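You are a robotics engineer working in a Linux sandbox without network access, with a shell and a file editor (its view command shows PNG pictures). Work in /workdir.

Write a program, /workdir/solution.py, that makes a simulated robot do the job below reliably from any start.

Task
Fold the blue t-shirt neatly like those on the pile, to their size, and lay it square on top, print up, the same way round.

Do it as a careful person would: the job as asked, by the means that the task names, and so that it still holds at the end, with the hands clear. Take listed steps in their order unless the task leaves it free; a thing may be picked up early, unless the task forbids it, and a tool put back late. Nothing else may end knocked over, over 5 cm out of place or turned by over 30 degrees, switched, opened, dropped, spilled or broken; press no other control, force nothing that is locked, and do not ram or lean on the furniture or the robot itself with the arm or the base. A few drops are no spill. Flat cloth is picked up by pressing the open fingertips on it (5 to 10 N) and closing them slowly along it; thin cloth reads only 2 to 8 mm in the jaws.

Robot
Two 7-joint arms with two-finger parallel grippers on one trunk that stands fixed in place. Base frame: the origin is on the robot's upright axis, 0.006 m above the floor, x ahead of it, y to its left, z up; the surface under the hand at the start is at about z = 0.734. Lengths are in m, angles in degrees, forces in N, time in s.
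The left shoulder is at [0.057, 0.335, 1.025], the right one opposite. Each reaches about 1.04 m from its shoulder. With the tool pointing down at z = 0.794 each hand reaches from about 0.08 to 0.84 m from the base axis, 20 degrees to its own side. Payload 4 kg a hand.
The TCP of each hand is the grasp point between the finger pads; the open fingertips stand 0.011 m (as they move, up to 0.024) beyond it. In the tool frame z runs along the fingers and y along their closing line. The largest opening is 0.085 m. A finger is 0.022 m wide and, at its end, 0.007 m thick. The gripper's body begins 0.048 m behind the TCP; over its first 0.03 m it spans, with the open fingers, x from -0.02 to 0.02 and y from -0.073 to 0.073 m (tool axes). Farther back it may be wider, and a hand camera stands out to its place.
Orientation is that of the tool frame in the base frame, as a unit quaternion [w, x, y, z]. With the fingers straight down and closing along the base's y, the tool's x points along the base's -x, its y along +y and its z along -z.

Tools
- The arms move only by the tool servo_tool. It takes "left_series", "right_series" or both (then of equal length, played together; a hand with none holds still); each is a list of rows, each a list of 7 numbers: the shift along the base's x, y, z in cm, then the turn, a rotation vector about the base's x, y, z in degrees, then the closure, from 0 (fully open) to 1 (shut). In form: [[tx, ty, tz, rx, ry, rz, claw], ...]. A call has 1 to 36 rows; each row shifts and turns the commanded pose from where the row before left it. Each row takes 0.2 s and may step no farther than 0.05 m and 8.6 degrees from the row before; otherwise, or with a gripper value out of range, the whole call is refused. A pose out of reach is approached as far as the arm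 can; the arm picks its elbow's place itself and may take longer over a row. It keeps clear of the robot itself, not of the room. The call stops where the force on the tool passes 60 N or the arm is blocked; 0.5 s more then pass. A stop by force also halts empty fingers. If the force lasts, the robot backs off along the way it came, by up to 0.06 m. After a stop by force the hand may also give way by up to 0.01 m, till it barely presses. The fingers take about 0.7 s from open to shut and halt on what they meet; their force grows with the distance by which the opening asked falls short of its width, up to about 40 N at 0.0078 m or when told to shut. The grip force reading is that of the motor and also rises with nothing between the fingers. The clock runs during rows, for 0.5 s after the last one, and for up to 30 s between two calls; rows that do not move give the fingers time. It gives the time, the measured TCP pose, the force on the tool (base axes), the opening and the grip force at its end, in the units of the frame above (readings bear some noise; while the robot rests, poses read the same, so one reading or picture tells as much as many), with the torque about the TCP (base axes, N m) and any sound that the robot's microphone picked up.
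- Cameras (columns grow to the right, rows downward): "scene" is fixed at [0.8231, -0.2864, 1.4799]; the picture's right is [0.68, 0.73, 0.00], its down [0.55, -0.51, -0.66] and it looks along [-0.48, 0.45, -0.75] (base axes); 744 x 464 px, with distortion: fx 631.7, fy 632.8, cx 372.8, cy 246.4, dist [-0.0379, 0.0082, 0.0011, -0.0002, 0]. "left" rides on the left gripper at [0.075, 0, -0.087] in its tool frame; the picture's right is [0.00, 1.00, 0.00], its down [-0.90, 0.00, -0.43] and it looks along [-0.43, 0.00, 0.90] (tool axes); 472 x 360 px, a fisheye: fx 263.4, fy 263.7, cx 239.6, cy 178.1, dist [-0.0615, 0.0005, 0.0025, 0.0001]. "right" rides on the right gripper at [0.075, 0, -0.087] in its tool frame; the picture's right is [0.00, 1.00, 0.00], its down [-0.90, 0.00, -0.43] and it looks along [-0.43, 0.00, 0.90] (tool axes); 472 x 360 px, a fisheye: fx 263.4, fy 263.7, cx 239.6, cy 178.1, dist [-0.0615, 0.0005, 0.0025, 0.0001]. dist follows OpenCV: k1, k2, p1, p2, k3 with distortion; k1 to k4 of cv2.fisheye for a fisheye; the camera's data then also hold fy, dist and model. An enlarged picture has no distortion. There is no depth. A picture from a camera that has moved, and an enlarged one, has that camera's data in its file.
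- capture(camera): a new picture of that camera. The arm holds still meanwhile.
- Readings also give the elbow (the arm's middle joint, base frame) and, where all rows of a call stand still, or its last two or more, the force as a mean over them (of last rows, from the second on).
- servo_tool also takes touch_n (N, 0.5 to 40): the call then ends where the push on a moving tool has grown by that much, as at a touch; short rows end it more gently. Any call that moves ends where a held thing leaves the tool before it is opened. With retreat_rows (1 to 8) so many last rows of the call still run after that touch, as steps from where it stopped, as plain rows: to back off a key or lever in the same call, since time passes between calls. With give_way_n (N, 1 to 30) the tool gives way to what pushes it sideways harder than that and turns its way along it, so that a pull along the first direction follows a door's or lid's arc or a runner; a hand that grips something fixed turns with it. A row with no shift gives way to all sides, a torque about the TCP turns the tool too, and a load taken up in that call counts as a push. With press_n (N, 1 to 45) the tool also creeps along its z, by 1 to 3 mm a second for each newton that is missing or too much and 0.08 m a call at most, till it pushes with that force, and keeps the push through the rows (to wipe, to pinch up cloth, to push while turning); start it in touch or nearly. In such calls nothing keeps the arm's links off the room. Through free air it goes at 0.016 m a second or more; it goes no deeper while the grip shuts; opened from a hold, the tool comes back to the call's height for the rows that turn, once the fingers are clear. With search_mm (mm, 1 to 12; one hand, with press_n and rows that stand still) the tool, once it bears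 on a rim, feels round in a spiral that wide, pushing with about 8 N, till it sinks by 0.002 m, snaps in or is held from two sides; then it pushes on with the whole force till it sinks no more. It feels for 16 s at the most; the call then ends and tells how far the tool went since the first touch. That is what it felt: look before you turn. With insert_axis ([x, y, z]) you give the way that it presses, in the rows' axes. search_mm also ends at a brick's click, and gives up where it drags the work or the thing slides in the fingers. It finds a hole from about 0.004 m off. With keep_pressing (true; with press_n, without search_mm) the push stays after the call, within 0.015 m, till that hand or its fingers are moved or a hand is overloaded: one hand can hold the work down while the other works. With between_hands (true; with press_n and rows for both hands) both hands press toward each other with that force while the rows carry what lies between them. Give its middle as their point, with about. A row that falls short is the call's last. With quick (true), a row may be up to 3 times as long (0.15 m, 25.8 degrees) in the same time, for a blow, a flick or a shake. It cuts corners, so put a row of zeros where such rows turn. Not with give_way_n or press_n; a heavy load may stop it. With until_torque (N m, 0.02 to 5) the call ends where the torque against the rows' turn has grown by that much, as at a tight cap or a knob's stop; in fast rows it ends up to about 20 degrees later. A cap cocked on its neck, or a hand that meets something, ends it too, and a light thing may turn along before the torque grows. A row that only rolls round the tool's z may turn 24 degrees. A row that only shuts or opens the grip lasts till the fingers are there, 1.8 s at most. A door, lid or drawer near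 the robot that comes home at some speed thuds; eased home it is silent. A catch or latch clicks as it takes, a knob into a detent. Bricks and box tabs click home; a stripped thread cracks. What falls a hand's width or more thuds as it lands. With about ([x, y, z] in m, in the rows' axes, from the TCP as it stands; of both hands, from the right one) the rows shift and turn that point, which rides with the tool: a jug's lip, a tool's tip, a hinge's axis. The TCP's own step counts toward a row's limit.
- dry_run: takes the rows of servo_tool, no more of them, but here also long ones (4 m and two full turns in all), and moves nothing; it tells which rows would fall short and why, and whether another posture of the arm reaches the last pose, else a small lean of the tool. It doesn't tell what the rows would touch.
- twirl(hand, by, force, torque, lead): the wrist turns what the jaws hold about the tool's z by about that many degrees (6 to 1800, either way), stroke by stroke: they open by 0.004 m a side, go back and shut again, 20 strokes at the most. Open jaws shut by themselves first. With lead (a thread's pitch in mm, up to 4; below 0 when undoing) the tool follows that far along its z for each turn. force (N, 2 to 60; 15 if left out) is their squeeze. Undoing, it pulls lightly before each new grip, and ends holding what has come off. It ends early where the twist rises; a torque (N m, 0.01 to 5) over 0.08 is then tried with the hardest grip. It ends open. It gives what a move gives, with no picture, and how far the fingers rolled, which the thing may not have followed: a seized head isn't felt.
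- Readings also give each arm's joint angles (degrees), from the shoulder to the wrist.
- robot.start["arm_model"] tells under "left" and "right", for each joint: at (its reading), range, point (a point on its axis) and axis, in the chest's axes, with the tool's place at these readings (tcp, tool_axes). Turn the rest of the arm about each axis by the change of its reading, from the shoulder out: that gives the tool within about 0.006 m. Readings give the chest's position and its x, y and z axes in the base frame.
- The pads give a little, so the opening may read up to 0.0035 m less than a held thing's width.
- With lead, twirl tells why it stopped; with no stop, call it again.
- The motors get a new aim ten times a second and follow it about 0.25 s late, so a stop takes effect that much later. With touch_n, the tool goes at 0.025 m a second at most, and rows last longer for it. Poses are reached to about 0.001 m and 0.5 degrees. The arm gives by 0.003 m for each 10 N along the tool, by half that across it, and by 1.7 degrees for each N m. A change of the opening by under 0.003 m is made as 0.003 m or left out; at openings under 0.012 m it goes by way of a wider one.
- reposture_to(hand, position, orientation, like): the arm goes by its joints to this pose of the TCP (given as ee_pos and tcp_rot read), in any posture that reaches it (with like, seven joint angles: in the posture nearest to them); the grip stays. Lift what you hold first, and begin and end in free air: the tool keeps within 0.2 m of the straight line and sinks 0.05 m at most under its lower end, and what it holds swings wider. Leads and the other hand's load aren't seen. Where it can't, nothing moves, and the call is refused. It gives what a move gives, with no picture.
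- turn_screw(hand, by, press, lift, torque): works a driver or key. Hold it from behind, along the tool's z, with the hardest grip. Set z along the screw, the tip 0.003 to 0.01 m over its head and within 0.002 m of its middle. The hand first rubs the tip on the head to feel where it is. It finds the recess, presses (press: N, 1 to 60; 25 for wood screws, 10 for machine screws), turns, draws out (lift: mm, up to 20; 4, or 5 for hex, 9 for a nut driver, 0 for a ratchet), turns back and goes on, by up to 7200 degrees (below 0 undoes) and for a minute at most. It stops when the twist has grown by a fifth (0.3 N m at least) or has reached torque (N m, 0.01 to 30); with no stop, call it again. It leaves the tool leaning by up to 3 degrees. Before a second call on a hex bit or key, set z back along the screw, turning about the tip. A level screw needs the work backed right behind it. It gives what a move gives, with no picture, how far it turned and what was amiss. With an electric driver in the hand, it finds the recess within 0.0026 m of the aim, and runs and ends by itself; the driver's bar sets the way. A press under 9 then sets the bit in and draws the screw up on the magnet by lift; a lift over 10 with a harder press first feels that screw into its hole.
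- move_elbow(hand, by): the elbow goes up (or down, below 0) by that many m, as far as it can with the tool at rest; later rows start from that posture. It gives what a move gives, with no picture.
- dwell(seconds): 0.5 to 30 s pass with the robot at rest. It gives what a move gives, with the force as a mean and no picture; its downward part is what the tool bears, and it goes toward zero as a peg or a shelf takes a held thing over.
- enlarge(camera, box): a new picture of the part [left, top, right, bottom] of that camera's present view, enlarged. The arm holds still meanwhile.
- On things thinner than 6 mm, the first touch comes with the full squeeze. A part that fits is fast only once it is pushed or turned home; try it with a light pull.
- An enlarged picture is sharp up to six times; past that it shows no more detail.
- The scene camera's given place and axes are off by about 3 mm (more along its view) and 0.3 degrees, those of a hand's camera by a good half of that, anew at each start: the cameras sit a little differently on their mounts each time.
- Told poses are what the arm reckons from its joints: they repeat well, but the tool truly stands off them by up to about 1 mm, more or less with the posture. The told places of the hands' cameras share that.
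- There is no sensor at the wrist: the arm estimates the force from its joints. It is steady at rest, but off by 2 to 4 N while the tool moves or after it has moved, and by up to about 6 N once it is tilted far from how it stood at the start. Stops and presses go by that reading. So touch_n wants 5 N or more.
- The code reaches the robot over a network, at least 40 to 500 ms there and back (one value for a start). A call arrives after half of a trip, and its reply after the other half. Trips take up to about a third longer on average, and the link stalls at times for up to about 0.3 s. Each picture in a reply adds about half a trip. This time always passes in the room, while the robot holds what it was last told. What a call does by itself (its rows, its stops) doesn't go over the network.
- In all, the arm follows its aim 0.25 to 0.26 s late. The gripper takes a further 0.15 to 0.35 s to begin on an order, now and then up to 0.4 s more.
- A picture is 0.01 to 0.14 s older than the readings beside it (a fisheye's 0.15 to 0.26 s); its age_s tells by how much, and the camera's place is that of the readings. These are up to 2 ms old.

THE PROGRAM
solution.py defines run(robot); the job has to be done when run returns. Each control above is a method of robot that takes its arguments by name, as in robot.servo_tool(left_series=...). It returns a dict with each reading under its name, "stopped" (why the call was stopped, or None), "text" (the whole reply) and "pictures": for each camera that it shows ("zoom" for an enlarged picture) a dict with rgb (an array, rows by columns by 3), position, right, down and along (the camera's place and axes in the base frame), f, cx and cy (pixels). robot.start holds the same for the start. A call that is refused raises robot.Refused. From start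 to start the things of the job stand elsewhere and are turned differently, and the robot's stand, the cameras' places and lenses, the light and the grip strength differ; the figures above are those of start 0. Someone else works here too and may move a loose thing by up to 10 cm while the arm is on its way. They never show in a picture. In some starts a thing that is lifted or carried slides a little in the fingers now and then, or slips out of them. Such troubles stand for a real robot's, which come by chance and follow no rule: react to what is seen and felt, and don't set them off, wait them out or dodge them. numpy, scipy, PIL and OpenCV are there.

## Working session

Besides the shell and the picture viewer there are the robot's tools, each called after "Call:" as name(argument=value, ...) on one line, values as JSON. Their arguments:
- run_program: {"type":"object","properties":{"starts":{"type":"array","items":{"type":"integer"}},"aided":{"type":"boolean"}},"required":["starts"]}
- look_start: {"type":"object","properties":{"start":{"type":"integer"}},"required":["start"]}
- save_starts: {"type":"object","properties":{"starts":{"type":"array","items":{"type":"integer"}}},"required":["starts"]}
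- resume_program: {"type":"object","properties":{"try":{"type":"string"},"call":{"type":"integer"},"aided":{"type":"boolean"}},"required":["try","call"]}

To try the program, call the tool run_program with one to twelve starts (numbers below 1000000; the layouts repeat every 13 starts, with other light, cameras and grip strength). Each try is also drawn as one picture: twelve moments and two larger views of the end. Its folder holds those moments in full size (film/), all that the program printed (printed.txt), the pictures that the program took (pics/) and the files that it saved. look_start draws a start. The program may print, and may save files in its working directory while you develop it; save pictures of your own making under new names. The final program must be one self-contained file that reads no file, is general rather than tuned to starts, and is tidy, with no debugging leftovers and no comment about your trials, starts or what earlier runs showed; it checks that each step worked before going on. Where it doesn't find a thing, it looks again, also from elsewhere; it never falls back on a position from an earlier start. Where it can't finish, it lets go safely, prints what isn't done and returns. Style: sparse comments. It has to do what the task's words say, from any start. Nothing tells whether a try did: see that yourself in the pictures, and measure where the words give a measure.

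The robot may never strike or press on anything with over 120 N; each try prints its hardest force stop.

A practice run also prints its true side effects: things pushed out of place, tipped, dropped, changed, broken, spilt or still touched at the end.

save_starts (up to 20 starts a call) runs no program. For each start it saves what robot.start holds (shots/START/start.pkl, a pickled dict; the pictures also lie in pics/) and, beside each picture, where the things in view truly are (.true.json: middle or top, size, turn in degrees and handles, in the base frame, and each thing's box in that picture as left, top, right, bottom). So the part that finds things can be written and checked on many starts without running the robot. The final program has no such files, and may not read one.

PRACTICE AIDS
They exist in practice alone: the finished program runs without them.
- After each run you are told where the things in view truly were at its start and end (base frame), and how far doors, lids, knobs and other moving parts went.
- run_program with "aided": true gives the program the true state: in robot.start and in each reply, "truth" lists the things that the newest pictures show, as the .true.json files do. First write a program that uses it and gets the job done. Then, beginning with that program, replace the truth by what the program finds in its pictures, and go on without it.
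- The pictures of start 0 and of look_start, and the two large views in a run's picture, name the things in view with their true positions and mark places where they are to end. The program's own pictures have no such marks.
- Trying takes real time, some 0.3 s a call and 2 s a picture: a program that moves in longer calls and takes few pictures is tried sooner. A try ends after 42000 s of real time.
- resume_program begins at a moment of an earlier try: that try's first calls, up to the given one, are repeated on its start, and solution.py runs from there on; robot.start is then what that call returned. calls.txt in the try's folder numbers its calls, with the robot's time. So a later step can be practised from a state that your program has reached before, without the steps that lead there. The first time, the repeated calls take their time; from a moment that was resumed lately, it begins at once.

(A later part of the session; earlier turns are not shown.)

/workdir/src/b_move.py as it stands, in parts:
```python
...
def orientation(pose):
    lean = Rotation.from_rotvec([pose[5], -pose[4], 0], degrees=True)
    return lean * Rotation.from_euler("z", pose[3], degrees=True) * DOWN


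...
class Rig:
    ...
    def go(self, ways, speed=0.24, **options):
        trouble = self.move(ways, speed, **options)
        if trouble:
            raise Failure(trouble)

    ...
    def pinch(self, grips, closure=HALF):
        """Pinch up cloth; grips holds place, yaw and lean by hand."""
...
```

```bash
cd /workdir && cat src/b_move.py && cat src/c_job.py
```

```text
# ---------------------------------------------------------------- moving
# A pose is [x, y, z, yaw, lean towards x, lean towards y, closure].

DOWN = Rotation.from_quat([0, 1, 0, 0])
HALF = 0.5


class Slipped(Failure):
    pass


def orientation(pose):
    lean = Rotation.from_rotvec([pose[5], -pose[4], 0], degrees=True)
    return lean * Rotation.from_euler("z", pose[3], degrees=True) * DOWN


def fingertip(closure):
    """How far the fingertips stand beyond the TCP."""
    return np.interp(closure, [0, 0.2, 0.3, 0.5, 0.6, 0.8, 1],
                     [0.011, 0.016, 0.0183, 0.0218, 0.0228, 0.0242, 0.0245])


def segment_gap(a, b, c, d):
    t = np.linspace(0, 1, 12)[:, None]
    return dist((a + t * (b - a))[:, None], (c + t * (d - c))[None]).min()


class Arm:
    def __init__(self, model, chest):
        self.at, self.range = np.radians(model["at"]), np.radians(model["range"])
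        self.points, self.axes = np.array(model["point"]) + chest, unit(np.array(model["axis"]))
        self.tcp = np.array(model["tcp"]) + chest
        self.tool = Rotation.from_matrix(np.array(model["tool_axes"]).T).as_matrix()
        self.shoulder, elbow, wrist = self.points[[1, 3, 5]]
        self.upper, self.fore, self.hand = dist([self.shoulder, elbow, wrist], [elbow, wrist, self.tcp])

    def forward(self, joints):
        turn, shift, points, axes = np.eye(3), np.zeros(3), [], []
        steps = Rotation.from_rotvec(self.axes * (joints - self.at)[:, None]).as_matrix()
        for step, point, axis in zip(steps, self.points, self.axes):
            points.append(turn @ point + shift)
            axes.append(turn @ axis)
            turn, shift = turn @ step, shift + turn @ (point - step @ point)
        return turn @ self.tcp + shift, turn @ self.tool, np.array(points), np.array(axes)

    def joints(self, pose):
        """Joint angles for a pose, with the elbow straight up."""
        goal = orientation(pose).as_matrix()
        azimuth = heading(pose[:3] - self.hand * goal[:, 2] - self.shoulder)
        q = np.radians([azimuth * self.axes[0, 2], 30, 0, 80, 0, 60, 0])
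        for _ in range(60):
            tcp, tool, points, axes = self.forward(q)
            error = np.r_[pose[:3] - tcp, 0.3 * Rotation.from_matrix(goal @ tool.T).as_rotvec()]
            jacobian = np.vstack([np.cross(axes, tcp - points).T, 0.3 * axes.T])
            jacobian[:, 2] = 0
            step = jacobian.T @ np.linalg.solve(jacobian @ jacobian.T + 1e-4 * np.eye(6), error)
            q = np.clip(q + step / max(1, np.abs(step).max() / 0.3), *self.range.T)
        return np.degrees(q)

    def links(self, tcp, along):
        """Elbow and wrist with the elbow up, or None where the arm would strain."""
        wrist = tcp - self.hand * along
        reach = dist(wrist, self.shoulder)
        if not 0.27 < reach < self.upper + self.fore - 0.03:
            return None
        out = (wrist - self.shoulder) / reach
        foot = (self.upper ** 2 - self.fore ** 2 + reach ** 2) / (2 * reach)
        up = unit(np.array([0, 0, 1]) - out * out[2])
        elbow = self.shoulder + foot * out + np.sqrt(self.upper ** 2 - foot ** 2) * up
        return (elbow, wrist) if unit(wrist - elbow) @ along > np.cos(np.radians(100)) else None

    def lean(self, tip, way=None, least=0, most=90):
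        """The least lean of the fingers that brings their tips comfortably to a point."""
        way = unit((tip - self.shoulder)[:2]) if way is None else way
        for angle in range(least, most + 1):
            along = np.r_[way * np.sin(np.radians(angle)), -np.cos(np.radians(angle))]
            if self.links(tip - fingertip(1) * along, along):
                return way * angle
        return None

    def easy_yaw(self, xy):
        return 180 + heading(xy[:2] - self.shoulder[:2])


class Rig:
    """The two arms, addressed by fingertip place and height over the table."""

    def __init__(self, robot):
        self.robot, self.state = robot, robot.start
        chest = np.array(robot.start["chest position"])
        self.arms = {h: Arm(robot.start["arm_model"][h], chest) for h in HANDS}
        self.aim = {h: np.array([0, 0, 0, 180, 0, 0, 0.0]) for h in HANDS}
        self.z = 0.735                # nominal until the table has been touched
        for hand in HANDS:
            self.aim[hand] = self.measured(hand)

    def measured(self, hand):
        w, x, y, z = self.state[hand + "_tcp_rot"]
        rotation = Rotation.from_quat([x, y, z, w])
        along = rotation.apply([0, 0, 1])
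        lean = unit(along[:2]) * np.degrees(np.arccos(np.clip(-along[2], -1, 1)))
        pose = np.r_[self.state[hand + "_ee_pos"], self.aim[hand][3], lean, self.aim[hand][6]]
        pose[3] -= (orientation(pose).inv() * rotation).as_rotvec(degrees=True)[2]
        return pose

    def pose(self, hand, xy, height, yaw, closure=1.0, lean=None):
        """Fingertips over xy, the hand's lowest part at this height."""
        if lean is None:
            lean = self.arms[hand].lean(np.r_[xy, self.z + height + 0.005])
        if lean is None:
            raise Failure(f"the {hand} hand cannot reach {np.round(xy, 2)}")
        pose = np.r_[0, 0, 0, yaw, lean, closure]
        axes, tip = orientation(pose).as_matrix(), fingertip(closure)
        parts = np.array([[0.011, 0.0425 * (1 - closure) + 0.007, tip], [0.02, 0.073, -0.048],
                          [0.085, 0.045, -0.075]])
        drop = (parts @ [abs(axes[2, 0]), abs(axes[2, 1]), -axes[2, 2]]).max()
        pose[:3] = np.r_[xy - fingertip(1) * axes[:2, 2], self.z + height + drop]
        return pose

    def tip(self, hand):
        return (self.aim[hand][:3] + orientation(self.aim[hand]).apply([0, 0, fingertip(1)]))[:2]

    def shifted(self, hand, by=(0, 0, 0), closure=None):
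        pose = self.aim[hand] + np.r_[by, 0, 0, 0, 0]
        pose[6] = pose[6] if closure is None else closure
        return pose

    def move(self, ways, speed=0.24, **options):
        """Pass through waypoints, each a dict of poses by hand. Tells why it stopped, if it did."""
        hands = [h for h in HANDS if any(h in way for way in ways)]
        if speed > 0.25:
            options["quick"] = True
        turn = 20 if speed > 0.25 else 8.3
        track = [np.array([self.aim[h] for h in hands])]
        for way in ways:
            start = track[-1]
            change = np.array([way.get(h, pose) for h, pose in zip(hands, start)]) - start
            need = max(dist(change[:, :3], 0).max() / (0.2 * speed), dist(change[:, 3:6], 0).max() / turn)
            count = max(1, int(np.ceil(need)))
            while any(dist(row[3:6], 0) > turn + 0.2 for s, c in zip(start, change)
                      for row in self.rows([s + c * i / count for i in range(count + 1)])):
                count += 1
            track += [start + change * (i + 1) / count for i in range(count)]
        track = np.array(track)
        for first in range(0, len(track) - 1, 36):
            part = track[first:first + 37]
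            series = {h + "_series": self.rows(part[:, i]) for i, h in enumerate(hands)}
            self.state = self.robot.servo_tool(**series, **options)
            trouble = self.state["stopped"] or next((k for k in self.state if "out of reach" in k), None)
            for i, hand in enumerate(hands):
                self.aim[hand] = part[-1, i]
                free = self.aim[hand][2] > self.z + 0.07
                off = dist(self.aim[hand][:3], self.state[hand + "_ee_pos"]) > 0.003
                if trouble or "press_n" in options or (free and off):
                    self.aim[hand] = self.measured(hand)
            if trouble:
                return trouble
        return None

    def go(self, ways, speed=0.24, **options):
        trouble = self.move(ways, speed, **options)
        if trouble:
            raise Failure(trouble)

    def reposture(self, hand, pose):
        x, y, z, w = orientation(pose).as_quat().tolist()
        self.state = self.robot.reposture_to(hand=hand, position=pose[:3].tolist(), orientation=[w, x, y, z],
                                             like=self.arms[hand].joints(pose).tolist())
        self.aim[hand][:6] = pose[:6]
        if self.state["stopped"]:
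            self.aim[hand] = self.measured(hand)
            raise Failure(self.state["stopped"])

    def raise_elbow(self, hand):
        pose = self.aim[hand].copy()
        links = self.arms[hand].links(pose[:3], orientation(pose).apply([0, 0, 1]))
        if links and dist(links[0], self.state[hand + "_elbow"]) > 0.04:
            self.reposture(hand, pose)

    def lookout(self, hand, xy, height=0.6):
        """The pose from which the hand's camera looks down on xy."""
        for back in np.arange(0.05, 0.6, 0.02):
            for draw in np.arange(0, back, 0.02):
                shoulder = self.arms[hand].shoulder
                eye = np.r_[xy[0] - back + draw, xy[1] + np.clip(shoulder[1] - xy[1], -draw, draw), self.z + height]
                pose = np.r_[0, 0, 0, 180, 18 + heading([height, back - draw]), 0, 0]
                rotation = orientation(pose)
                pose[:3] = eye - rotation.apply([0.075, 0, -0.087])
                if self.arms[hand].links(pose[:3], rotation.apply([0, 0, 1])):
                    return pose
        raise Failure(f"the {hand} hand cannot look at {np.round(xy, 2)}")

    def view(self, hand, height=0.005):
        return View(self.robot.capture(camera=hand)["pictures"][hand], self.z + height)

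    def feel_table(self, hand, xy):
        yaw = self.arms[hand].easy_yaw(xy)
        self.go([{hand: self.pose(hand, xy, h, yaw, HALF)} for h in (0.15, 0.04)])
        if not self.move([{hand: self.pose(hand, xy, -0.04, yaw, HALF)}], 0.012, touch_n=6):
            raise Failure("the table was not felt")
        self.go([{hand: self.aim[hand]}] * 8, press_n=6)
        height = self.state[hand + "_ee_pos"][2] - fingertip(HALF)
        self.go([{hand: self.shifted(hand, [0, 0, 0.12])}])
        return height

    def holds(self, hand):
        return 0.0015 < self.state[hand + "_gripper_width"] < 0.03

    def check(self, hands):
        if not all(self.holds(h) for h in hands):
            raise Slipped("the cloth is not in the fingers")

    def level_lean(self, hand, xy, yaw, most=45):
        """A lean that keeps both fingertips at one height."""
        way = towards(yaw)
        way = way * np.sign(way @ (xy - self.arms[hand].shoulder[:2]))
        return self.arms[hand].lean(np.r_[xy, self.z + 0.03], way, most=most)

    def grip_at(self, hand, xy, across, spare=60, near=None):
        """Cost, yaw and lean for a pinch that closes about along the heading `across`."""
        easy, options = self.arms[hand].easy_yaw(xy), []
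        near = easy if near is None else near
        for off in range(-spare, spare + 1, 10):
            for half in (90, 270):
                yaw = easy + wrap(across + half + off - easy)
                lean = self.level_lean(hand, xy, yaw) if abs(yaw - easy) < 140 else None
                if lean is not None:
                    options.append((abs(off) + dist(lean, 0) + 0.1 * abs(yaw - near), yaw, lean))
        return min(options, key=lambda o: o[0]) if options else None

    def pinch(self, grips, closure=HALF):
        """Pinch up cloth; grips holds place, yaw and lean by hand."""
        def at(height, shut):
            return {h: self.pose(h, xy, height, yaw, shut, lean) for h, (xy, yaw, lean) in grips.items()}

        self.go([{h: self.pose(h, xy, 0.14, yaw, closure) for h, (xy, yaw, _) in grips.items()}], 0.4)
        ways = [at(0.04, closure), at(0.008, closure), at(0.001, closure)]
        for i, shut in enumerate(np.r_[np.linspace(closure, 1, 5), 1]):
            ways.append(at(0.0008, shut))
            for hand, (_, yaw, _) in grips.items():
                ways[-1][hand][:2] += WIGGLE * (-1) ** i * towards(yaw)
        self.go(ways)
        self.check(grips)

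    def release(self, hands, closure=0.6):
        opened = {h: self.shifted(h, closure=closure) for h in hands}
        self.go([opened, {h: self.shifted(h, [0, 0, 0.03], closure) for h in hands},
                 {h: self.pose(h, self.tip(h), 0.14, self.aim[h][3], closure) for h in hands}])
WIGGLE = 0.0006
# ---------------------------------------------------------------- the job

def sharpness(rim, span=8):
    ahead, behind = unit(np.roll(rim, -span, 0) - rim), unit(rim - np.roll(rim, span, 0))
    return np.degrees(np.arctan2((left_of(behind) * ahead).sum(1), (behind * ahead).sum(1)))


class Job:
    def __init__(self, robot):
        self.rig = Rig(robot)

    def park(self, hands=HANDS):
        self.rig.go([{h: self.rest[h] for h in hands}], 0.45)
        if len(hands) == 2:
            for hand in hands:
                self.rig.raise_elbow(hand)

    def survey(self):
        rig = self.rig
        self.rest = {h: np.array([0.38, 0.2 * SIDE[h], 1.27, 180, 25, 0, 0]) for h in HANDS}
        for hand in sorted(HANDS, key=lambda h: SIDE[h] * rig.aim[h][1]):
            rig.reposture(hand, self.rest[hand])
        rig.robot.dwell(seconds=0.5)
        views = {h: rig.view(h) for h in HANDS}
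        self.table = Table(views.values())
        found = views["right"].garments(self.table.mask)
        self.pile = max((Parcel(g) for g in found), key=lambda p: area(p.motif))
        free = places(grow(self.table.mask, -0.07) & ~grow(np.any(found, 0), 0.13))
        spot = free[np.argmin(dist(free, [0.5, 0.2]))]
        rig.z = rig.feel_table("left", spot)
        low = self.table.local(self.pile.rim)[:, 1].max()
        v = min(max(0, low + 0.33), self.table.left - 0.32)
        u = max(0, 0.36 - self.table.world([0, v])[0])
        self.bench = Frame(self.table.world([u, v]), self.table.angle)
        self.rest["left"][1] = max(self.bench.origin[1] + 0.05, 0.15)
        self.rest["right"][1] = self.rest["left"][1] - 0.35
        self.park()

    def shirt(self, hand="left"):
        view = self.rig.view(hand)
        found = [g for g in view.garments(grow(self.table.mask, 0.02) & ~grow(self.pile.mask, 0.03))]
        if not found:
            raise Failure("the shirt was not found")
        return found[0]

    def draw_out(self):
        rig, bench = self.rig, self.bench
        mask = self.shirt()
        rim, centre = outline(mask), places(mask).mean(0)
        i = np.argmax(sharpness(rim, 4) + sharpness(rim) + 600 * dist(rim, centre))
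        out = normals(rim, 8)[i]
        xy = rim[i] - 0.016 * out
        hand = "left"
        _, yaw, lean = rig.grip_at(hand, xy, heading(out) + 90)
        rig.pinch({hand: (xy, yaw, lean)})
        end = yaw + wrap(bench.angle + 90 - heading(out))
        P = lambda u, v, h: {hand: rig.pose(hand, bench.world([u, v]), h, end)}
        U = 0.17
        rig.go([{hand: rig.pose(hand, (xy + centre) / 2, 0.15, yaw)}, {hand: rig.pose(hand, centre, 0.42, (yaw + end) / 2)},
                P(U, -0.2, 0.58)], 0.35)
        rig.check([hand])
        if SHAKE:
            rig.go([P(U, -0.2, 0.50), P(U, -0.2, 0.62)] * 3, 0.7)
        rig.go([P(U, -0.24, 0.50), P(U, -0.10, 0.36), P(U, 0.1, 0.17), P(U, 0.25, 0.03)], 0.35)
        rig.check([hand])
        mask = self.shirt("right")
        rim = outline(mask)
        i = np.argmax(dist(rim, rig.tip(hand)) + 0.0003 * sharpness(rim))
        out = normals(rim, 8)[i]
        xy = rim[i] - 0.016 * out
        _, yaw, lean = rig.grip_at("right", xy, heading(out) + 90)
        rig.pinch({"right": (xy, yaw, lean)})
        span = dist(xy, rig.tip(hand)) + STRETCH
        print("span", span)
        yaws = {"left": end, "right": yaw + wrap(bench.angle - 90 - heading(out))}
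        Q = lambda u, h, s=span: {k: rig.pose(k, bench.world([u, SIDE[k] * s / 2]), h, yaws[k]) for k in HANDS}
        rig.go([Q(U, 0.15, span - 0.03), Q(0.08, 0.42)], 0.35)
        rig.check(HANDS)
        rig.view("scene")
        if SHAKE:
            rig.go([Q(0.08, 0.36), Q(0.08, 0.48)] * 3, 0.7)
        rig.go([Q(0.04, 0.33), Q(0.16, 0.2), Q(0.34, 0.04), Q(0.36, 0.012)], 0.35)
        rig.release(HANDS)
        self.park()
        self.shirt()
        self.shirt("right")
SHAKE = 1
STRETCH = 0.02
```

```bash
cd /workdir && cat build.sh dev/hook.py dev/e1.py dev/mock.py dev/cam.py dev/mont.py; ls dev runs | head -80
```

```text
#!/bin/bash
# build.sh [experiment file]: joins src/*.py (and an experiment) into solution.py
cd /workdir; python3 - "$@" <<'PY'
import sys,glob
parts=[open(f).read().strip('\n') for f in sorted(glob.glob('src/[a-z]_*.py'))]
s='\n\n\n'.join(parts)+'\n'; open('dev/sol.py','w').write(s)
if len(sys.argv)>1:
    s+='\n\n'+open(sys.argv[1]).read()+'''

def run(robot):
    import sys,traceback; sys.path.insert(0,'/workdir/dev')
    from hook import Logged
    robot=Logged(robot); job=robot.job=Job(robot)
    try: experiment(job,robot.num,robot)
    except Exception as e:
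        traceback.print_exc(file=sys.stdout); print(repr(e)[:200],file=robot.out)
'''
compile(s,'solution.py','exec'); open('solution.py','w').write(s)
PY
import os,sys,re,time,pickle,traceback
import numpy as np
class Logged:
    def __init__(s,robot):
        s.r=robot; s.start=dict(robot.start); s.Refused=robot.Refused; s.n=0; s.t0=time.time(); s.job=None; s.truth=robot.start.get('truth')
        if 'arm_model' not in s.start: s.start['arm_model']=pickle.load(open('/workdir/shots/2/start.pkl','rb'))['arm_model']
        s.num=int(re.search(r'start(\d+)',os.getcwd()).group(1)); s.out=sys.stdout
        sys.stdout=open('log.txt','w',buffering=1); np.set_printoptions(precision=3,suppress=True,linewidth=200); os.makedirs('caps',exist_ok=True)
    def __getattr__(s,name):
        def call(**kw):
            who='/'.join(f.name for f in traceback.extract_stack()[:-1] if f.filename.endswith('solution.py') and f.name not in('run','go','move','<module>','<lambda>','experiment'))
            try: r=getattr(s.r,name)(**kw)
            except s.Refused as e:
                s.n+=1; print(f'#{s.n}',who,'REFUSED',e); raise
            s.n+=1
            if name=='capture':
                tr=r.get('truth'); s.truth=tr or s.truth
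                import json; from PIL import Image
                p=r['pictures'][kw['camera']]; f=f"caps/{s.n:03d}_{kw['camera']}"
                Image.fromarray(p['rgb']).save(f+'.png')
                json.dump({**{k:(v.tolist() if hasattr(v,'tolist') else v) for k,v in p.items() if k!='rgb'},'truth':json.dumps(tr),'z':float(s.job.rig.z) if s.job else 0.74,'who':who},open(f+'.json','w'))
                print(f'#{s.n} cap',kw['camera'],who,*[(t['own_corners'],t['neck'],t['lies_open']) for t in tr or [] if 'neck' in t])
            elif 'left_ee_pos' in r:
                print(f"#{s.n} {who} t={r['clock']:.1f} real={time.time()-s.t0:.0f}",*[f"{h[0].upper()}{np.array(r[h+'_ee_pos'])} F{np.round(r[h+'_force']).astype(int)} w{r[h+'_gripper_width']*1000:.1f} g{r[h+'_grasp_force']:.0f}" for h in('left','right') if h+'_series' in kw or kw.get('hand')==h],f"e{r['right_elbow'][1]:.2f}",r['stopped'] or '',*[f'{k}: {v}' for k,v in r.items() if 'reach' in k or 'sound' in k])
            return r
        return call
def experiment(job,n,robot):
    global SHAKE,WIGGLE,STRETCH
    SHAKE=n%2; WIGGLE=[0,0.0006,0.0012][n%3]
    job.survey(); print(job.rig.z,job.bench.origin)
    job.draw_out()
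# kinematic stand-in: checks rows and joint limits, shows a fixed top view
import sys,glob,pickle; sys.path[:0]=['/workdir/dev']
import numpy as np, sol
from sol import *
from cam import load
class Mock:
    class Refused(Exception): pass
    def __init__(s,i):
        s.start=pickle.load(open(f'/workdir/shots/{i}/start.pkl','rb')); s.i=i; s.t=0
        s.arms={h:Arm(s.start['arm_model'][h],np.array(s.start['chest position'])) for h in HANDS}
        s.q={h:np.radians(s.start[h+'_joint angles']) for h in HANDS}; s.c={h:0 for h in HANDS}; s.ey=0; s.gap=1
    def state(s,stopped=None):
        r={'stopped':stopped,'text':'','clock':s.t}
        for h in HANDS:
            p,R,P,_=s.arms[h].forward(s.q[h]); x,y,z,w=Rotation.from_matrix(R).as_quat()
            r.update({h+'_ee_pos':p.tolist(),h+'_tcp_rot':[w,x,y,z],h+'_elbow':P[3].tolist(),h+'_gripper_width':max(0.004,0.085*(1-s.c[h])),h+'_grasp_force':30,h+'_force':[0,0,0],h+'_joint angles':np.degrees(s.q[h]).tolist()})
        return r
    def dwell(s,seconds): return s.state()
    def reposture_to(s,hand,position,orientation,like):
        s.q[hand]=np.radians(like); assert dist(s.arms[hand].forward(s.q[hand])[0],position)<0.003; return s.state()
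    def capture(s,camera):
        return {'pictures':{camera:load(sorted(glob.glob(f'/workdir/runs/004_start{s.i}/pics/*_{camera}.png'))[-1])}}
    def servo_tool(s,quick=False,touch_n=None,**kw):
        import traceback
        who='/'.join(f'{f.name}:{f.lineno}' for f in traceback.extract_stack()[:-1] if f.filename.endswith('sol.py') and f.name not in('go','move'))
        hs=[h for h in HANDS if h+'_series' in kw]; tg={h:list(s.arms[h].forward(s.q[h])[:2]) for h in hs}; said=set()
        for k in range(len(kw[hs[0]+'_series'])):
            s.t+=0.2
            for h in hs:
                row=np.array(kw[h+'_series'][k]); m=3 if quick else 1; a=s.arms[h]
                assert dist(row[:3],0)<=5*m and dist(row[3:6],0)<=8.6*m and 0<=row[6]<=1,row
                tg[h]=[tg[h][0]+row[:3]/100,Rotation.from_rotvec(row[3:6],degrees=True).as_matrix()@tg[h][1]]; s.c[h]=row[6]; q=s.q[h]
                for _ in range(6):
                    y,Ry,P,A=a.forward(q); e=np.r_[tg[h][0]-y,Rotation.from_matrix(tg[h][1]@Ry.T).as_rotvec()]
                    J=np.vstack([np.cross(A,y-P).T,A.T]); q=q+J.T@np.linalg.solve(J@J.T+1e-5*np.eye(6),e)
                s.q[h]=q; bad=(q<a.range[:,0]+0.03)|(q>a.range[:,1]-0.03)
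                if (bad.any() or dist(e,0)>0.003) and h not in said: said.add(h); print('  LIMIT',who,h,k,np.degrees(q).round(),y.round(2))
                if h=='right': s.ey=min(s.ey,P[3][1],P[5][1])
                if touch_n and len(hs)==1 and y[2]<0.762: return s.state('touch')
            L=[np.vstack([s.arms[h].forward(s.q[h])[2][[3,5]],s.arms[h].forward(s.q[h])[0]]) for h in HANDS]
            g=min(segment_gap(L[0][i],L[0][i+1],L[1][j],L[1][j+1]) for i in(0,1) for j in(0,1)); s.gap=min(s.gap,g)
            if g<0.16 and 'g' not in said: said.add('g'); print('  CLOSE',who,round(g,3))
        s.t+=1
        return s.state()
if __name__=='__main__':
    for i in range(12):
        m=Mock(i); j=Job(m)
        try: j.survey(); j.draw_out()
        except Exception as e: print(repr(e))
        print(i,j.bench.origin.round(2),round(m.t),round(m.ey,2),round(m.gap,2))
import numpy as np, cv2
def project(pic, P):
    P=np.asarray(P,float)
    d=P-np.asarray(pic['position'])
    x,y,z=d@np.asarray(pic['right']),d@np.asarray(pic['down']),d@np.asarray(pic['along'])
    k=pic.get('dist'); model=pic.get('model')
    if model=='fisheye':
        r=np.hypot(x,y)+1e-12; t=np.arctan2(r,z); t2=t*t
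        s=t*(1+t2*(k[0]+t2*(k[1]+t2*(k[2]+t2*k[3]))))/r
        a,b=x*s,y*s
    else:
        z=np.maximum(z,1e-6); a,b=x/z,y/z
        if k is not None:
            r2=np.minimum(a*a+b*b,2); s=1+r2*(k[0]+r2*(k[1]+r2*k[4]))
            a,b=a*s+2*k[2]*a*b+k[3]*(r2+2*a*a),b*s+k[2]*(r2+2*b*b)+2*k[3]*a*b
    return np.stack([pic['f']*a+pic['cx'],pic.get('fy',pic['f'])*b+pic['cy']],-1)
def ortho(pic,z,x0=0.1,x1=1.3,y0=-0.9,y1=0.9,res=0.002):
    xs=np.arange(x1,x0,-res); ys=np.arange(y1,y0,-res)
    X,Y=np.meshgrid(xs,ys,indexing='ij')
    uv=project(pic,np.stack([X,Y,np.full_like(X,z)],-1)).astype(np.float32)
    return cv2.remap(pic['rgb'],uv[...,0],uv[...,1],cv2.INTER_CUBIC)
def grid(im,x0=0.1,x1=1.3,y0=-0.9,y1=0.9,res=0.002,step=0.1):
    im=im.copy()
    for x in np.arange(np.ceil(x0/step)*step,x1,step):
        r=int(round((x1-x)/res)); im[r:r+1,::3]=(255,0,0); cv2.putText(im,f'{x:.2f}',(0,r),0,0.4,(0,255,0))
    for y in np.arange(np.ceil(y0/step)*step,y1,step):
        c=int(round((y1-y)/res)); im[::3,c:c+1]=(255,0,0); cv2.putText(im,f'{y:.2f}',(c,10),0,0.35,(0,255,0))
    return im
import json,glob
from PIL import Image
def load(f):
    d=json.load(open(f[:-4]+'.json')); d={k:(np.array(v) if isinstance(v,list) else v) for k,v in d.items()}
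    d['rgb']=np.array(Image.open(f).convert('RGB')); return d
import sys
from PIL import Image, ImageDraw
def mont(files,out,cols=3,h=540):
    ims=[Image.open(f).convert('RGB') if isinstance(f,str) else Image.fromarray(f) for f in files]
    ims=[i.resize((int(i.width*h/i.height),h),Image.LANCZOS) for i in ims]
    w=max(i.width for i in ims); rows=(len(ims)+cols-1)//cols
    W=Image.new('RGB',(w*min(cols,len(ims)),h*rows))
    for k,i in enumerate(ims):
        if isinstance(files[k],str): ImageDraw.Draw(i).text((3,3),files[k].replace('runs/','').replace('pics/',''),fill=(0,255,0))
        W.paste(i,(k%cols*w,k//cols*h))
    W.save(out)
if __name__=='__main__':
    mont(sys.argv[3:],'/workdir/v/m.png',int(sys.argv[1]),int(sys.argv[2]))
dev:
__pycache__
bot.py
cam.py
e1.py
hook.py
kin.py
mock.py
mont.py
sol.py
t1.py

runs:
002_start13
003_start2
004_start0
004_start1
004_start10
004_start11
004_start2
004_start3
004_start4
004_start5
004_start6
004_start7
004_start8
004_start9
005_start106
005_start119
005_start132
005_start145
005_start15
005_start2
005_start28
005_start41
005_start54
005_start67
005_start80
005_start93
006_start106
006_start119
006_start132
006_start145
006_start15
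006_start2
006_start28
006_start41
006_start54
006_start67
006_start80
006_start93
```

```bash
cd /workdir && python3 - <<'E'
s=open('src/b_move.py').read()
s=s.replace('''def fingertip(closure):''','''def servo_rows(poses):
    return [[*(100 * (b[:3] - a[:3])).tolist(),
             *(orientation(b) * orientation(a).inv()).as_rotvec(degrees=True).tolist(),
             float(np.clip(b[6], 0, 1))] for a, b in zip(poses[:-1], poses[1:])]


def fingertip(closure):''',1).replace('self.rows(','servo_rows(')
open('src/b_move.py','w').write(s)
E
./build.sh dev/e1.py && python3 dev/mock.py
```

```text
span 0.5816461526289946
0 [0.36 0.26] 45 -0.36 0.18
  CLOSE draw_out:519 0.15
  CLOSE draw_out:523 0.137
  CLOSE draw_out:524 0.145
span 0.42080436911420704
1 [0.36 0.04] 44 -0.38 0.12
  CLOSE draw_out:519 0.155
  CLOSE draw_out:523 0.137
  CLOSE draw_out:524 0.138
span 0.4578826590754222
2 [0.36 0.08] 44 -0.38 0.11
  CLOSE draw_out:523 0.151
  CLOSE draw_out:524 0.149
span 0.5355300444745591
3 [0.37 0.19] 45 -0.37 0.13
  CLOSE draw_out:523 0.148
  CLOSE draw_out:524 0.146
span 0.4842703913814705
4 [0.36 0.21] 44 -0.36 0.12
  CLOSE draw_out:519 0.143
  CLOSE draw_out:523 0.112
  CLOSE draw_out:524 0.124
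span 0.36316776000510304
5 [0.36 0.02] 44 -0.38 0.1
  CLOSE draw_out:523 0.143
  CLOSE draw_out:524 0.145
span 0.5739016735708515
6 [0.36 0.07] 44 -0.38 0.12
span 0.5408613394661582
7 [0.45 0.2 ] 44 -0.37 0.21
span 0.4926970889452319
8 [0.39 0.11] 45 -0.37 0.17
span 0.4235492540641747
9 [0.36 0.2 ] 45 -0.37 0.19
  CLOSE draw_out:515/pinch:445 0.157
  CLOSE draw_out:519 0.158
  CLOSE draw_out:523 0.153
  CLOSE draw_out:524 0.142
span 0.6326585840405793
10 [0.37 0.02] 44 -0.39 0.14
  CLOSE draw_out:519 0.159
  CLOSE draw_out:523 0.116
  CLOSE draw_out:524 0.127
span 0.5126682203431893
11 [0.36 0.02] 44 -0.39 0.1
```

View /workdir/start0/pics/000_scene.png

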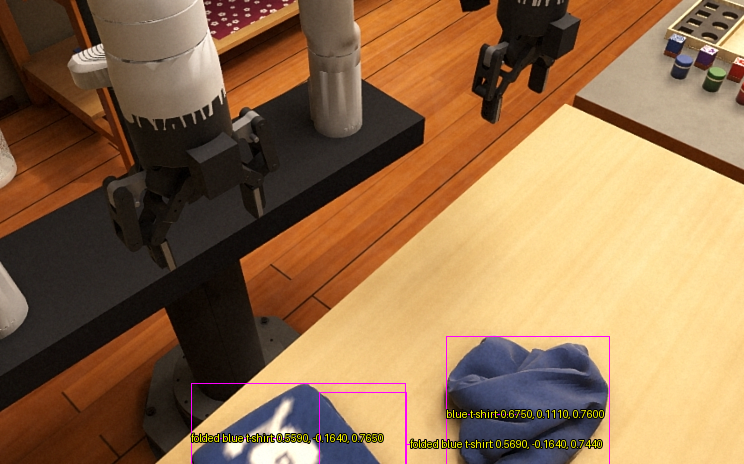

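```bash
cd /workdir && sed -n 512,527p dev/sol.py && sed -i "s/print('  CLOSE',who,round(g,3))/print('  CLOSE',who,round(g,3),L[0].round(2).tolist(),L[1].round(2).tolist())/" dev/mock.py && python3 dev/mock.py | head -12
```

```text
        xy = rim[i] - 0.016 * out
        hand = "left"
        _, yaw, lean = rig.grip_at(hand, xy, heading(out) + 90)
        rig.pinch({hand: (xy, yaw, lean)})
        end = yaw + wrap(bench.angle + 90 - heading(out))
        P = lambda u, v, h: {hand: rig.pose(hand, bench.world([u, v]), h, end)}
        U = 0.17
        rig.go([{hand: rig.pose(hand, (xy + centre) / 2, 0.15, yaw)}, {hand: rig.pose(hand, centre, 0.42, (yaw + end) / 2)},
                P(U, -0.2, 0.58)], 0.35)
        rig.check([hand])
        if SHAKE:
            rig.go([P(U, -0.2, 0.50), P(U, -0.2, 0.62)] * 3, 0.7)
        rig.go([P(U, -0.24, 0.50), P(U, -0.10, 0.36), P(U, 0.1, 0.17), P(U, 0.25, 0.03)], 0.35)
        rig.check([hand])
        mask = self.shirt("right")
        rim = outline(mask)
span 0.5816461526289946
0 [0.36 0.26] 45 -0.36 0.18
  CLOSE draw_out:519 0.15 [[0.18, 0.21, 1.41], [0.38, 0.01, 1.55], [0.47, -0.08, 1.27]] [[0.01, -0.37, 1.44], [0.25, -0.2, 1.55], [0.38, -0.2, 1.27]]
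  CLOSE draw_out:523 0.137 [[0.2, 0.18, 1.39], [0.39, -0.03, 1.52], [0.51, -0.15, 1.27]] [[0.01, -0.37, 1.44], [0.25, -0.2, 1.55], [0.38, -0.2, 1.27]]
  CLOSE draw_out:524 0.145 [[0.19, 0.19, 1.4], [0.37, -0.01, 1.55], [0.51, -0.17, 1.33]] [[0.01, -0.37, 1.44], [0.25, -0.2, 1.55], [0.38, -0.2, 1.27]]
span 0.42080436911420704
1 [0.36 0.04] 44 -0.38 0.12
  CLOSE draw_out:519 0.155 [[0.18, 0.22, 1.41], [0.36, 0.02, 1.58], [0.5, -0.13, 1.35]] [[0.01, -0.37, 1.44], [0.25, -0.2, 1.55], [0.38, -0.2, 1.27]]
  CLOSE draw_out:523 0.137 [[0.2, 0.19, 1.4], [0.39, -0.02, 1.54], [0.5, -0.13, 1.27]] [[0.01, -0.37, 1.44], [0.25, -0.2, 1.55], [0.38, -0.2, 1.27]]
  CLOSE draw_out:524 0.138 [[0.18, 0.2, 1.41], [0.36, -0.0, 1.57], [0.49, -0.15, 1.33]] [[0.01, -0.37, 1.44], [0.25, -0.2, 1.55], [0.38, -0.2, 1.27]]
span 0.4578826590754222
2 [0.36 0.08] 44 -0.38 0.11
```

```bash
cd /workdir && python3 - <<'E'
s=open('src/c_job.py').read()
s=s.replace('''        rig.pinch({hand: (xy, yaw, lean)})
        end =''','''        rig.go([{"right": np.array([0.36, max(bench.origin[1] - 0.5, -0.42), 1.25, 180, 25, 10, 0])}], 0.45)
        rig.pinch({hand: (xy, yaw, lean)})
        end =''',1).replace("P(U, -0.2, 0.58)","P(U, -0.17, 0.58)").replace("P(U, -0.2, 0.50), P(U, -0.2, 0.62)","P(U, -0.17, 0.50), P(U, -0.17, 0.62)").replace("P(U, -0.24, 0.50)","P(U, -0.19, 0.50)").replace("P(U, -0.10, 0.36), P(U, 0.1, 0.17), P(U, 0.25, 0.03)","P(U, -0.06, 0.36), P(U, 0.13, 0.17), P(U, 0.28, 0.03)")
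open('src/c_job.py','w').write(s)
E
./build.sh dev/e1.py && python3 dev/mock.py | cut -c1-200
```

```text
span 0.6101566789836773
0 [0.36 0.26] 46 -0.39 0.35
span 0.45042368989529086
1 [0.36 0.04] 46 -0.47 0.32
span 0.4863731848878299
2 [0.36 0.08] 46 -0.47 0.33
span 0.5630011764553887
3 [0.37 0.19] 46 -0.4 0.33
span 0.5120663689936865
4 [0.36 0.21] 46 -0.4 0.33
span 0.3887800102850063
5 [0.36 0.02] 46 -0.47 0.28
span 0.6032432884857334
6 [0.36 0.07] 46 -0.47 0.33
span 0.5706976053315408
7 [0.45 0.2 ] 46 -0.4 0.35
span 0.5208735738809604
8 [0.39 0.11] 46 -0.44 0.35
span 0.4516493364042168
9 [0.36 0.2 ] 46 -0.4 0.34
span 0.6620180771606266
10 [0.37 0.02] 46 -0.47 0.31
span 0.5404142250492879
11 [0.36 0.02] 46 -0.47 0.29
```

```bash
cd /workdir && sed -i 's/max(bench.origin\[1\] - 0.5, -0.42)/max(bench.origin[1] - 0.48, -0.37)/' src/c_job.py && ./build.sh dev/e1.py && python3 dev/mock.py | grep -v span| cut -c1-200
```

```text
0 [0.36 0.26] 46 -0.39 0.35
1 [0.36 0.04] 45 -0.43 0.27
2 [0.36 0.08] 46 -0.43 0.29
3 [0.37 0.19] 46 -0.4 0.31
4 [0.36 0.21] 46 -0.4 0.31
5 [0.36 0.02] 46 -0.42 0.24
6 [0.36 0.07] 46 -0.42 0.29
7 [0.45 0.2 ] 46 -0.4 0.35
8 [0.39 0.11] 46 -0.42 0.35
9 [0.36 0.2 ] 46 -0.4 0.34
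10 [0.37 0.02] 46 -0.43 0.27
11 [0.36 0.02] 46 -0.44 0.24
```

Call:
run_program(starts=[0,1,2,3,4,5,6,7,8,9,10,11], aided=true)

```text
start 0: the program ran to its end; ended at 96 s after 27 calls; force stops 0; side effects: none; picture: runs/007_start0/film.png
truly, at the start (base frame, m): blue t-shirt middle [0.675, 0.111, 0.76], its own corners (two of the hem, then the upper outer ends) [[0.691, 0.1, 0.735], [0.672, 0.165, 0.735], [0.66, 0.205, 0.739], [0.721, 0.024, 0.735]], the middle of its top edge [0.703, 0.223, 0.735], 24% lying open; folded blue t-shirt middle [0.559, -0.164, 0.765], turned -96.0 degrees; folded blue t-shirt middle [0.569, -0.164, 0.744], turned -99.0 degrees
truly, at the end (base frame, m): blue t-shirt middle [0.642, 0.321, 0.742], its own corners (two of the hem, then the upper outer ends) [[0.766, 0.057, 0.74], [0.481, 0.178, 0.736], [0.536, 0.499, 0.735], [0.585, 0.311, 0.735]], the middle of its top edge [0.693, 0.499, 0.736], 61% lying open

start 1: the program ran to its end; ended at 72 s after 28 calls; force stops 0; side effects: none; picture: runs/007_start1/film.png
truly, at the start (base frame, m): blue t-shirt middle [0.441, -0.018, 0.773], its own corners (two of the hem, then the upper outer ends) [[0.459, -0.025, 0.749], [0.426, 0.033, 0.749], [0.405, 0.069, 0.753], [0.506, -0.093, 0.748]], the middle of its top edge [0.443, 0.097, 0.749], 24% lying open; folded blue t-shirt middle [0.444, -0.384, 0.779], turned -92.0 degrees; folded blue t-shirt middle [0.455, -0.381, 0.758], turned -95.0 degrees
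truly, at the end (base frame, m): blue t-shirt middle [0.641, 0.055, 0.755], its own corners (two of the hem, then the upper outer ends) [[0.726, -0.215, 0.762], [0.471, -0.083, 0.749], [0.551, 0.25, 0.749], [0.589, 0.05, 0.749]], the middle of its top edge [0.717, 0.243, 0.749], 60% lying open

start 2: the program ran to its end; ended at 67 s after 26 calls; force stops 0; side effects: none; picture: runs/007_start2/film.png
truly, at the start (base frame, m): blue t-shirt middle [0.603, -0.016, 0.765], its own corners (two of the hem, then the upper outer ends) [[0.618, -0.027, 0.74], [0.603, 0.038, 0.74], [0.593, 0.079, 0.744], [0.644, -0.106, 0.74]], the middle of its top edge [0.637, 0.094, 0.741], 24% lying open; folded blue t-shirt middle [0.52, -0.366, 0.77], turned -96.0 degrees; folded blue t-shirt middle [0.53, -0.364, 0.749], turned -99.0 degrees
truly, at the end (base frame, m): blue t-shirt middle [0.643, 0.087, 0.749], its own corners (two of the hem, then the upper outer ends) [[0.7, -0.192, 0.752], [0.464, -0.011, 0.742], [0.573, 0.243, 0.74], [0.586, 0.086, 0.74]], the middle of its top edge [0.736, 0.232, 0.741], 54% lying open

start 3: the program ran to its end; ended at 83 s after 28 calls; force stops 0; side effects: none; picture: runs/007_start3/film.png
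truly, at the start (base frame, m): blue t-shirt middle [0.636, 0.013, 0.772], its own corners (two of the hem, then the upper outer ends) [[0.654, 0.005, 0.747], [0.624, 0.065, 0.747], [0.604, 0.102, 0.751], [0.697, -0.065, 0.747]], the middle of its top edge [0.644, 0.128, 0.747], 24% lying open; folded blue t-shirt middle [0.563, -0.295, 0.777], turned -69.0 degrees; folded blue t-shirt middle [0.57, -0.291, 0.756], turned -71.0 degrees
truly, at the end (base frame, m): blue t-shirt middle [0.65, 0.18, 0.753], its own corners (two of the hem, then the upper outer ends) [[0.715, -0.097, 0.757], [0.465, 0.067, 0.748], [0.567, 0.392, 0.753], [0.591, 0.171, 0.747]], the middle of its top edge [0.738, 0.352, 0.748], 63% lying open

start 4: the program ran to its end; ended at 70 s after 26 calls; force stops 0; side effects: none; picture: runs/007_start4/film.png
truly, at the start (base frame, m): blue t-shirt middle [0.605, 0.076, 0.769], its own corners (two of the hem, then the upper outer ends) [[0.622, 0.07, 0.745], [0.587, 0.126, 0.745], [0.565, 0.162, 0.749], [0.672, 0.004, 0.745]], the middle of its top edge [0.602, 0.191, 0.745], 24% lying open; folded blue t-shirt middle [0.579, -0.268, 0.775], turned -117.0 degrees; folded blue t-shirt middle [0.588, -0.265, 0.754], turned -119.0 degrees
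truly, at the end (base frame, m): blue t-shirt middle [0.64, 0.214, 0.751], its own corners (two of the hem, then the upper outer ends) [[0.704, -0.071, 0.747], [0.453, 0.098, 0.745], [0.561, 0.395, 0.745], [0.578, 0.215, 0.745]], the middle of its top edge [0.736, 0.382, 0.745], 63% lying open

start 5: the program ran to its end; ended at 70 s after 28 calls; force stops 0; side effects: none; picture: runs/007_start5/film.png
truly, at the start (base frame, m): blue t-shirt middle [0.525, 0.005, 0.766], its own corners (two of the hem, then the upper outer ends) [[0.542, -0.004, 0.741], [0.516, 0.058, 0.741], [0.5, 0.097, 0.745], [0.581, -0.077, 0.741]], the middle of its top edge [0.541, 0.119, 0.741], 24% lying open; folded blue t-shirt middle [0.418, -0.421, 0.771], turned -87.0 degrees; folded blue t-shirt middle [0.431, -0.411, 0.75], turned -90.0 degrees
truly, at the end (base frame, m): blue t-shirt middle [0.647, 0.021, 0.747], its own corners (two of the hem, then the upper outer ends) [[0.707, -0.263, 0.751], [0.459, -0.094, 0.745], [0.559, 0.222, 0.742], [0.594, 0.017, 0.741]], the middle of its top edge [0.733, 0.201, 0.741], 62% lying open

start 6: the program ran to its end; ended at 81 s after 26 calls; force stops 0; side effects: none; picture: runs/007_start6/film.png
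truly, at the start (base frame, m): blue t-shirt middle [0.589, -0.128, 0.765], its own corners (two of the hem, then the upper outer ends) [[0.602, -0.142, 0.741], [0.598, -0.075, 0.741], [0.595, -0.033, 0.745], [0.614, -0.223, 0.74]], the middle of its top edge [0.641, -0.025, 0.741], 24% lying open; folded blue t-shirt middle [0.52, -0.376, 0.771], turned -87.0 degrees; folded blue t-shirt middle [0.532, -0.367, 0.75], turned -90.0 degrees
truly, at the end (base frame, m): blue t-shirt middle [0.643, 0.085, 0.748], its own corners (two of the hem, then the upper outer ends) [[0.724, -0.197, 0.744], [0.461, -0.025, 0.746], [0.559, 0.282, 0.741], [0.588, 0.08, 0.741]], the middle of its top edge [0.723, 0.25, 0.743], 61% lying open

start 7: the program ran to its end; ended at 65 s after 23 calls; force stops 0; side effects: shop shirt is still touched; picture: runs/007_start7/film.png
truly, at the start (base frame, m): blue t-shirt middle [0.629, 0.029, 0.763], its own corners (two of the hem, then the upper outer ends) [[0.642, 0.015, 0.739], [0.638, 0.082, 0.739], [0.634, 0.124, 0.743], [0.656, -0.066, 0.738]], the middle of its top edge [0.68, 0.132, 0.739], 24% lying open; folded blue t-shirt middle [0.611, -0.261, 0.769], turned -114.0 degrees; folded blue t-shirt middle [0.621, -0.258, 0.748], turned -117.0 degrees
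truly, at the end (base frame, m): blue t-shirt middle [0.551, 0.243, 1.064], its own corners (two of the hem, then the upper outer ends) [[0.54, -0.043, 1.104], [0.55, 0.112, 0.901], [0.489, 0.44, 0.978], [0.639, 0.241, 0.976]], the middle of its top edge [0.558, 0.415, 1.159], 25% lying open; folded blue t-shirt middle [0.611, -0.261, 0.769], turned -114.0 degrees
Failure('stopped in row 6 (right hand): the arm was blocked; the commanded pose is now the measured one')

start 8: the program ran to its end; ended at 75 s after 26 calls; force stops 0; side effects: none; picture: runs/007_start8/film.png
truly, at the start (base frame, m): blue t-shirt middle [0.67, 0.009, 0.76], its own corners (two of the hem, then the upper outer ends) [[0.686, -0.001, 0.736], [0.664, 0.063, 0.736], [0.65, 0.102, 0.74], [0.72, -0.076, 0.735]], the middle of its top edge [0.693, 0.122, 0.736], 24% lying open; folded blue t-shirt middle [0.663, -0.336, 0.766], turned -80.0 degrees; folded blue t-shirt middle [0.674, -0.324, 0.744], turned -82.0 degrees
truly, at the end (base frame, m): blue t-shirt middle [0.679, 0.139, 0.744], its own corners (two of the hem, then the upper outer ends) [[0.761, -0.137, 0.742], [0.503, 0.022, 0.739], [0.6, 0.299, 0.735], [0.63, 0.137, 0.735]], the middle of its top edge [0.751, 0.303, 0.736], 57% lying open

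start 9: the program ran to its end; ended at 81 s after 29 calls; force stops 0; side effects: none; picture: runs/007_start9/film.png
truly, at the start (base frame, m): blue t-shirt middle [0.622, 0.173, 0.77], its own corners (two of the hem, then the upper outer ends) [[0.641, 0.175, 0.745], [0.583, 0.21, 0.745], [0.547, 0.231, 0.749], [0.715, 0.14, 0.745]], the middle of its top edge [0.567, 0.273, 0.745], 24% lying open; folded blue t-shirt middle [0.616, -0.202, 0.775], turned -84.0 degrees; folded blue t-shirt middle [0.625, -0.198, 0.754], turned -86.0 degrees
truly, at the end (base frame, m): blue t-shirt middle [0.642, 0.259, 0.751], its own corners (two of the hem, then the upper outer ends) [[0.769, 0.001, 0.759], [0.486, 0.112, 0.746], [0.51, 0.432, 0.746], [0.578, 0.234, 0.745]], the middle of its top edge [0.684, 0.455, 0.746], 62% lying open

start 10: the program ran to its end; ended at 62 s after 26 calls; force stops 0; side effects: none; picture: runs/007_start10/film.png
truly, at the start (base frame, m): blue t-shirt middle [0.626, -0.236, 0.773], its own corners (two of the hem, then the upper outer ends) [[0.644, -0.235, 0.749], [0.59, -0.197, 0.749], [0.555, -0.173, 0.753], [0.716, -0.276, 0.749]], the middle of its top edge [0.578, -0.132, 0.749], 24% lying open
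truly, at the end (base frame, m): blue t-shirt middle [0.663, 0.053, 0.759], its own corners (two of the hem, then the upper outer ends) [[0.731, -0.18, 0.761], [0.563, -0.112, 0.749], [0.556, 0.176, 0.749], [0.589, 0.071, 0.749]], the middle of its top edge [0.714, 0.219, 0.749], 47% lying open

start 11: the program ran to its end; ended at 73 s after 28 calls; force stops 0; side effects: none; picture: runs/007_start11/film.png
truly, at the start (base frame, m): blue t-shirt middle [0.622, -0.132, 0.757], its own corners (two of the hem, then the upper outer ends) [[0.639, -0.139, 0.732], [0.605, -0.081, 0.732], [0.583, -0.045, 0.736], [0.688, -0.205, 0.732]], the middle of its top edge [0.621, -0.017, 0.732], 24% lying open; folded blue t-shirt middle [0.56, -0.452, 0.762], turned -71.0 degrees; folded blue t-shirt middle [0.568, -0.447, 0.741], turned -73.0 degrees
truly, at the end (base frame, m): blue t-shirt middle [0.641, 0.026, 0.738], its own corners (two of the hem, then the upper outer ends) [[0.705, -0.252, 0.751], [0.451, -0.089, 0.739], [0.561, 0.228, 0.732], [0.58, 0.023, 0.732]], the middle of its top edge [0.735, 0.199, 0.733], 62% lying open
```

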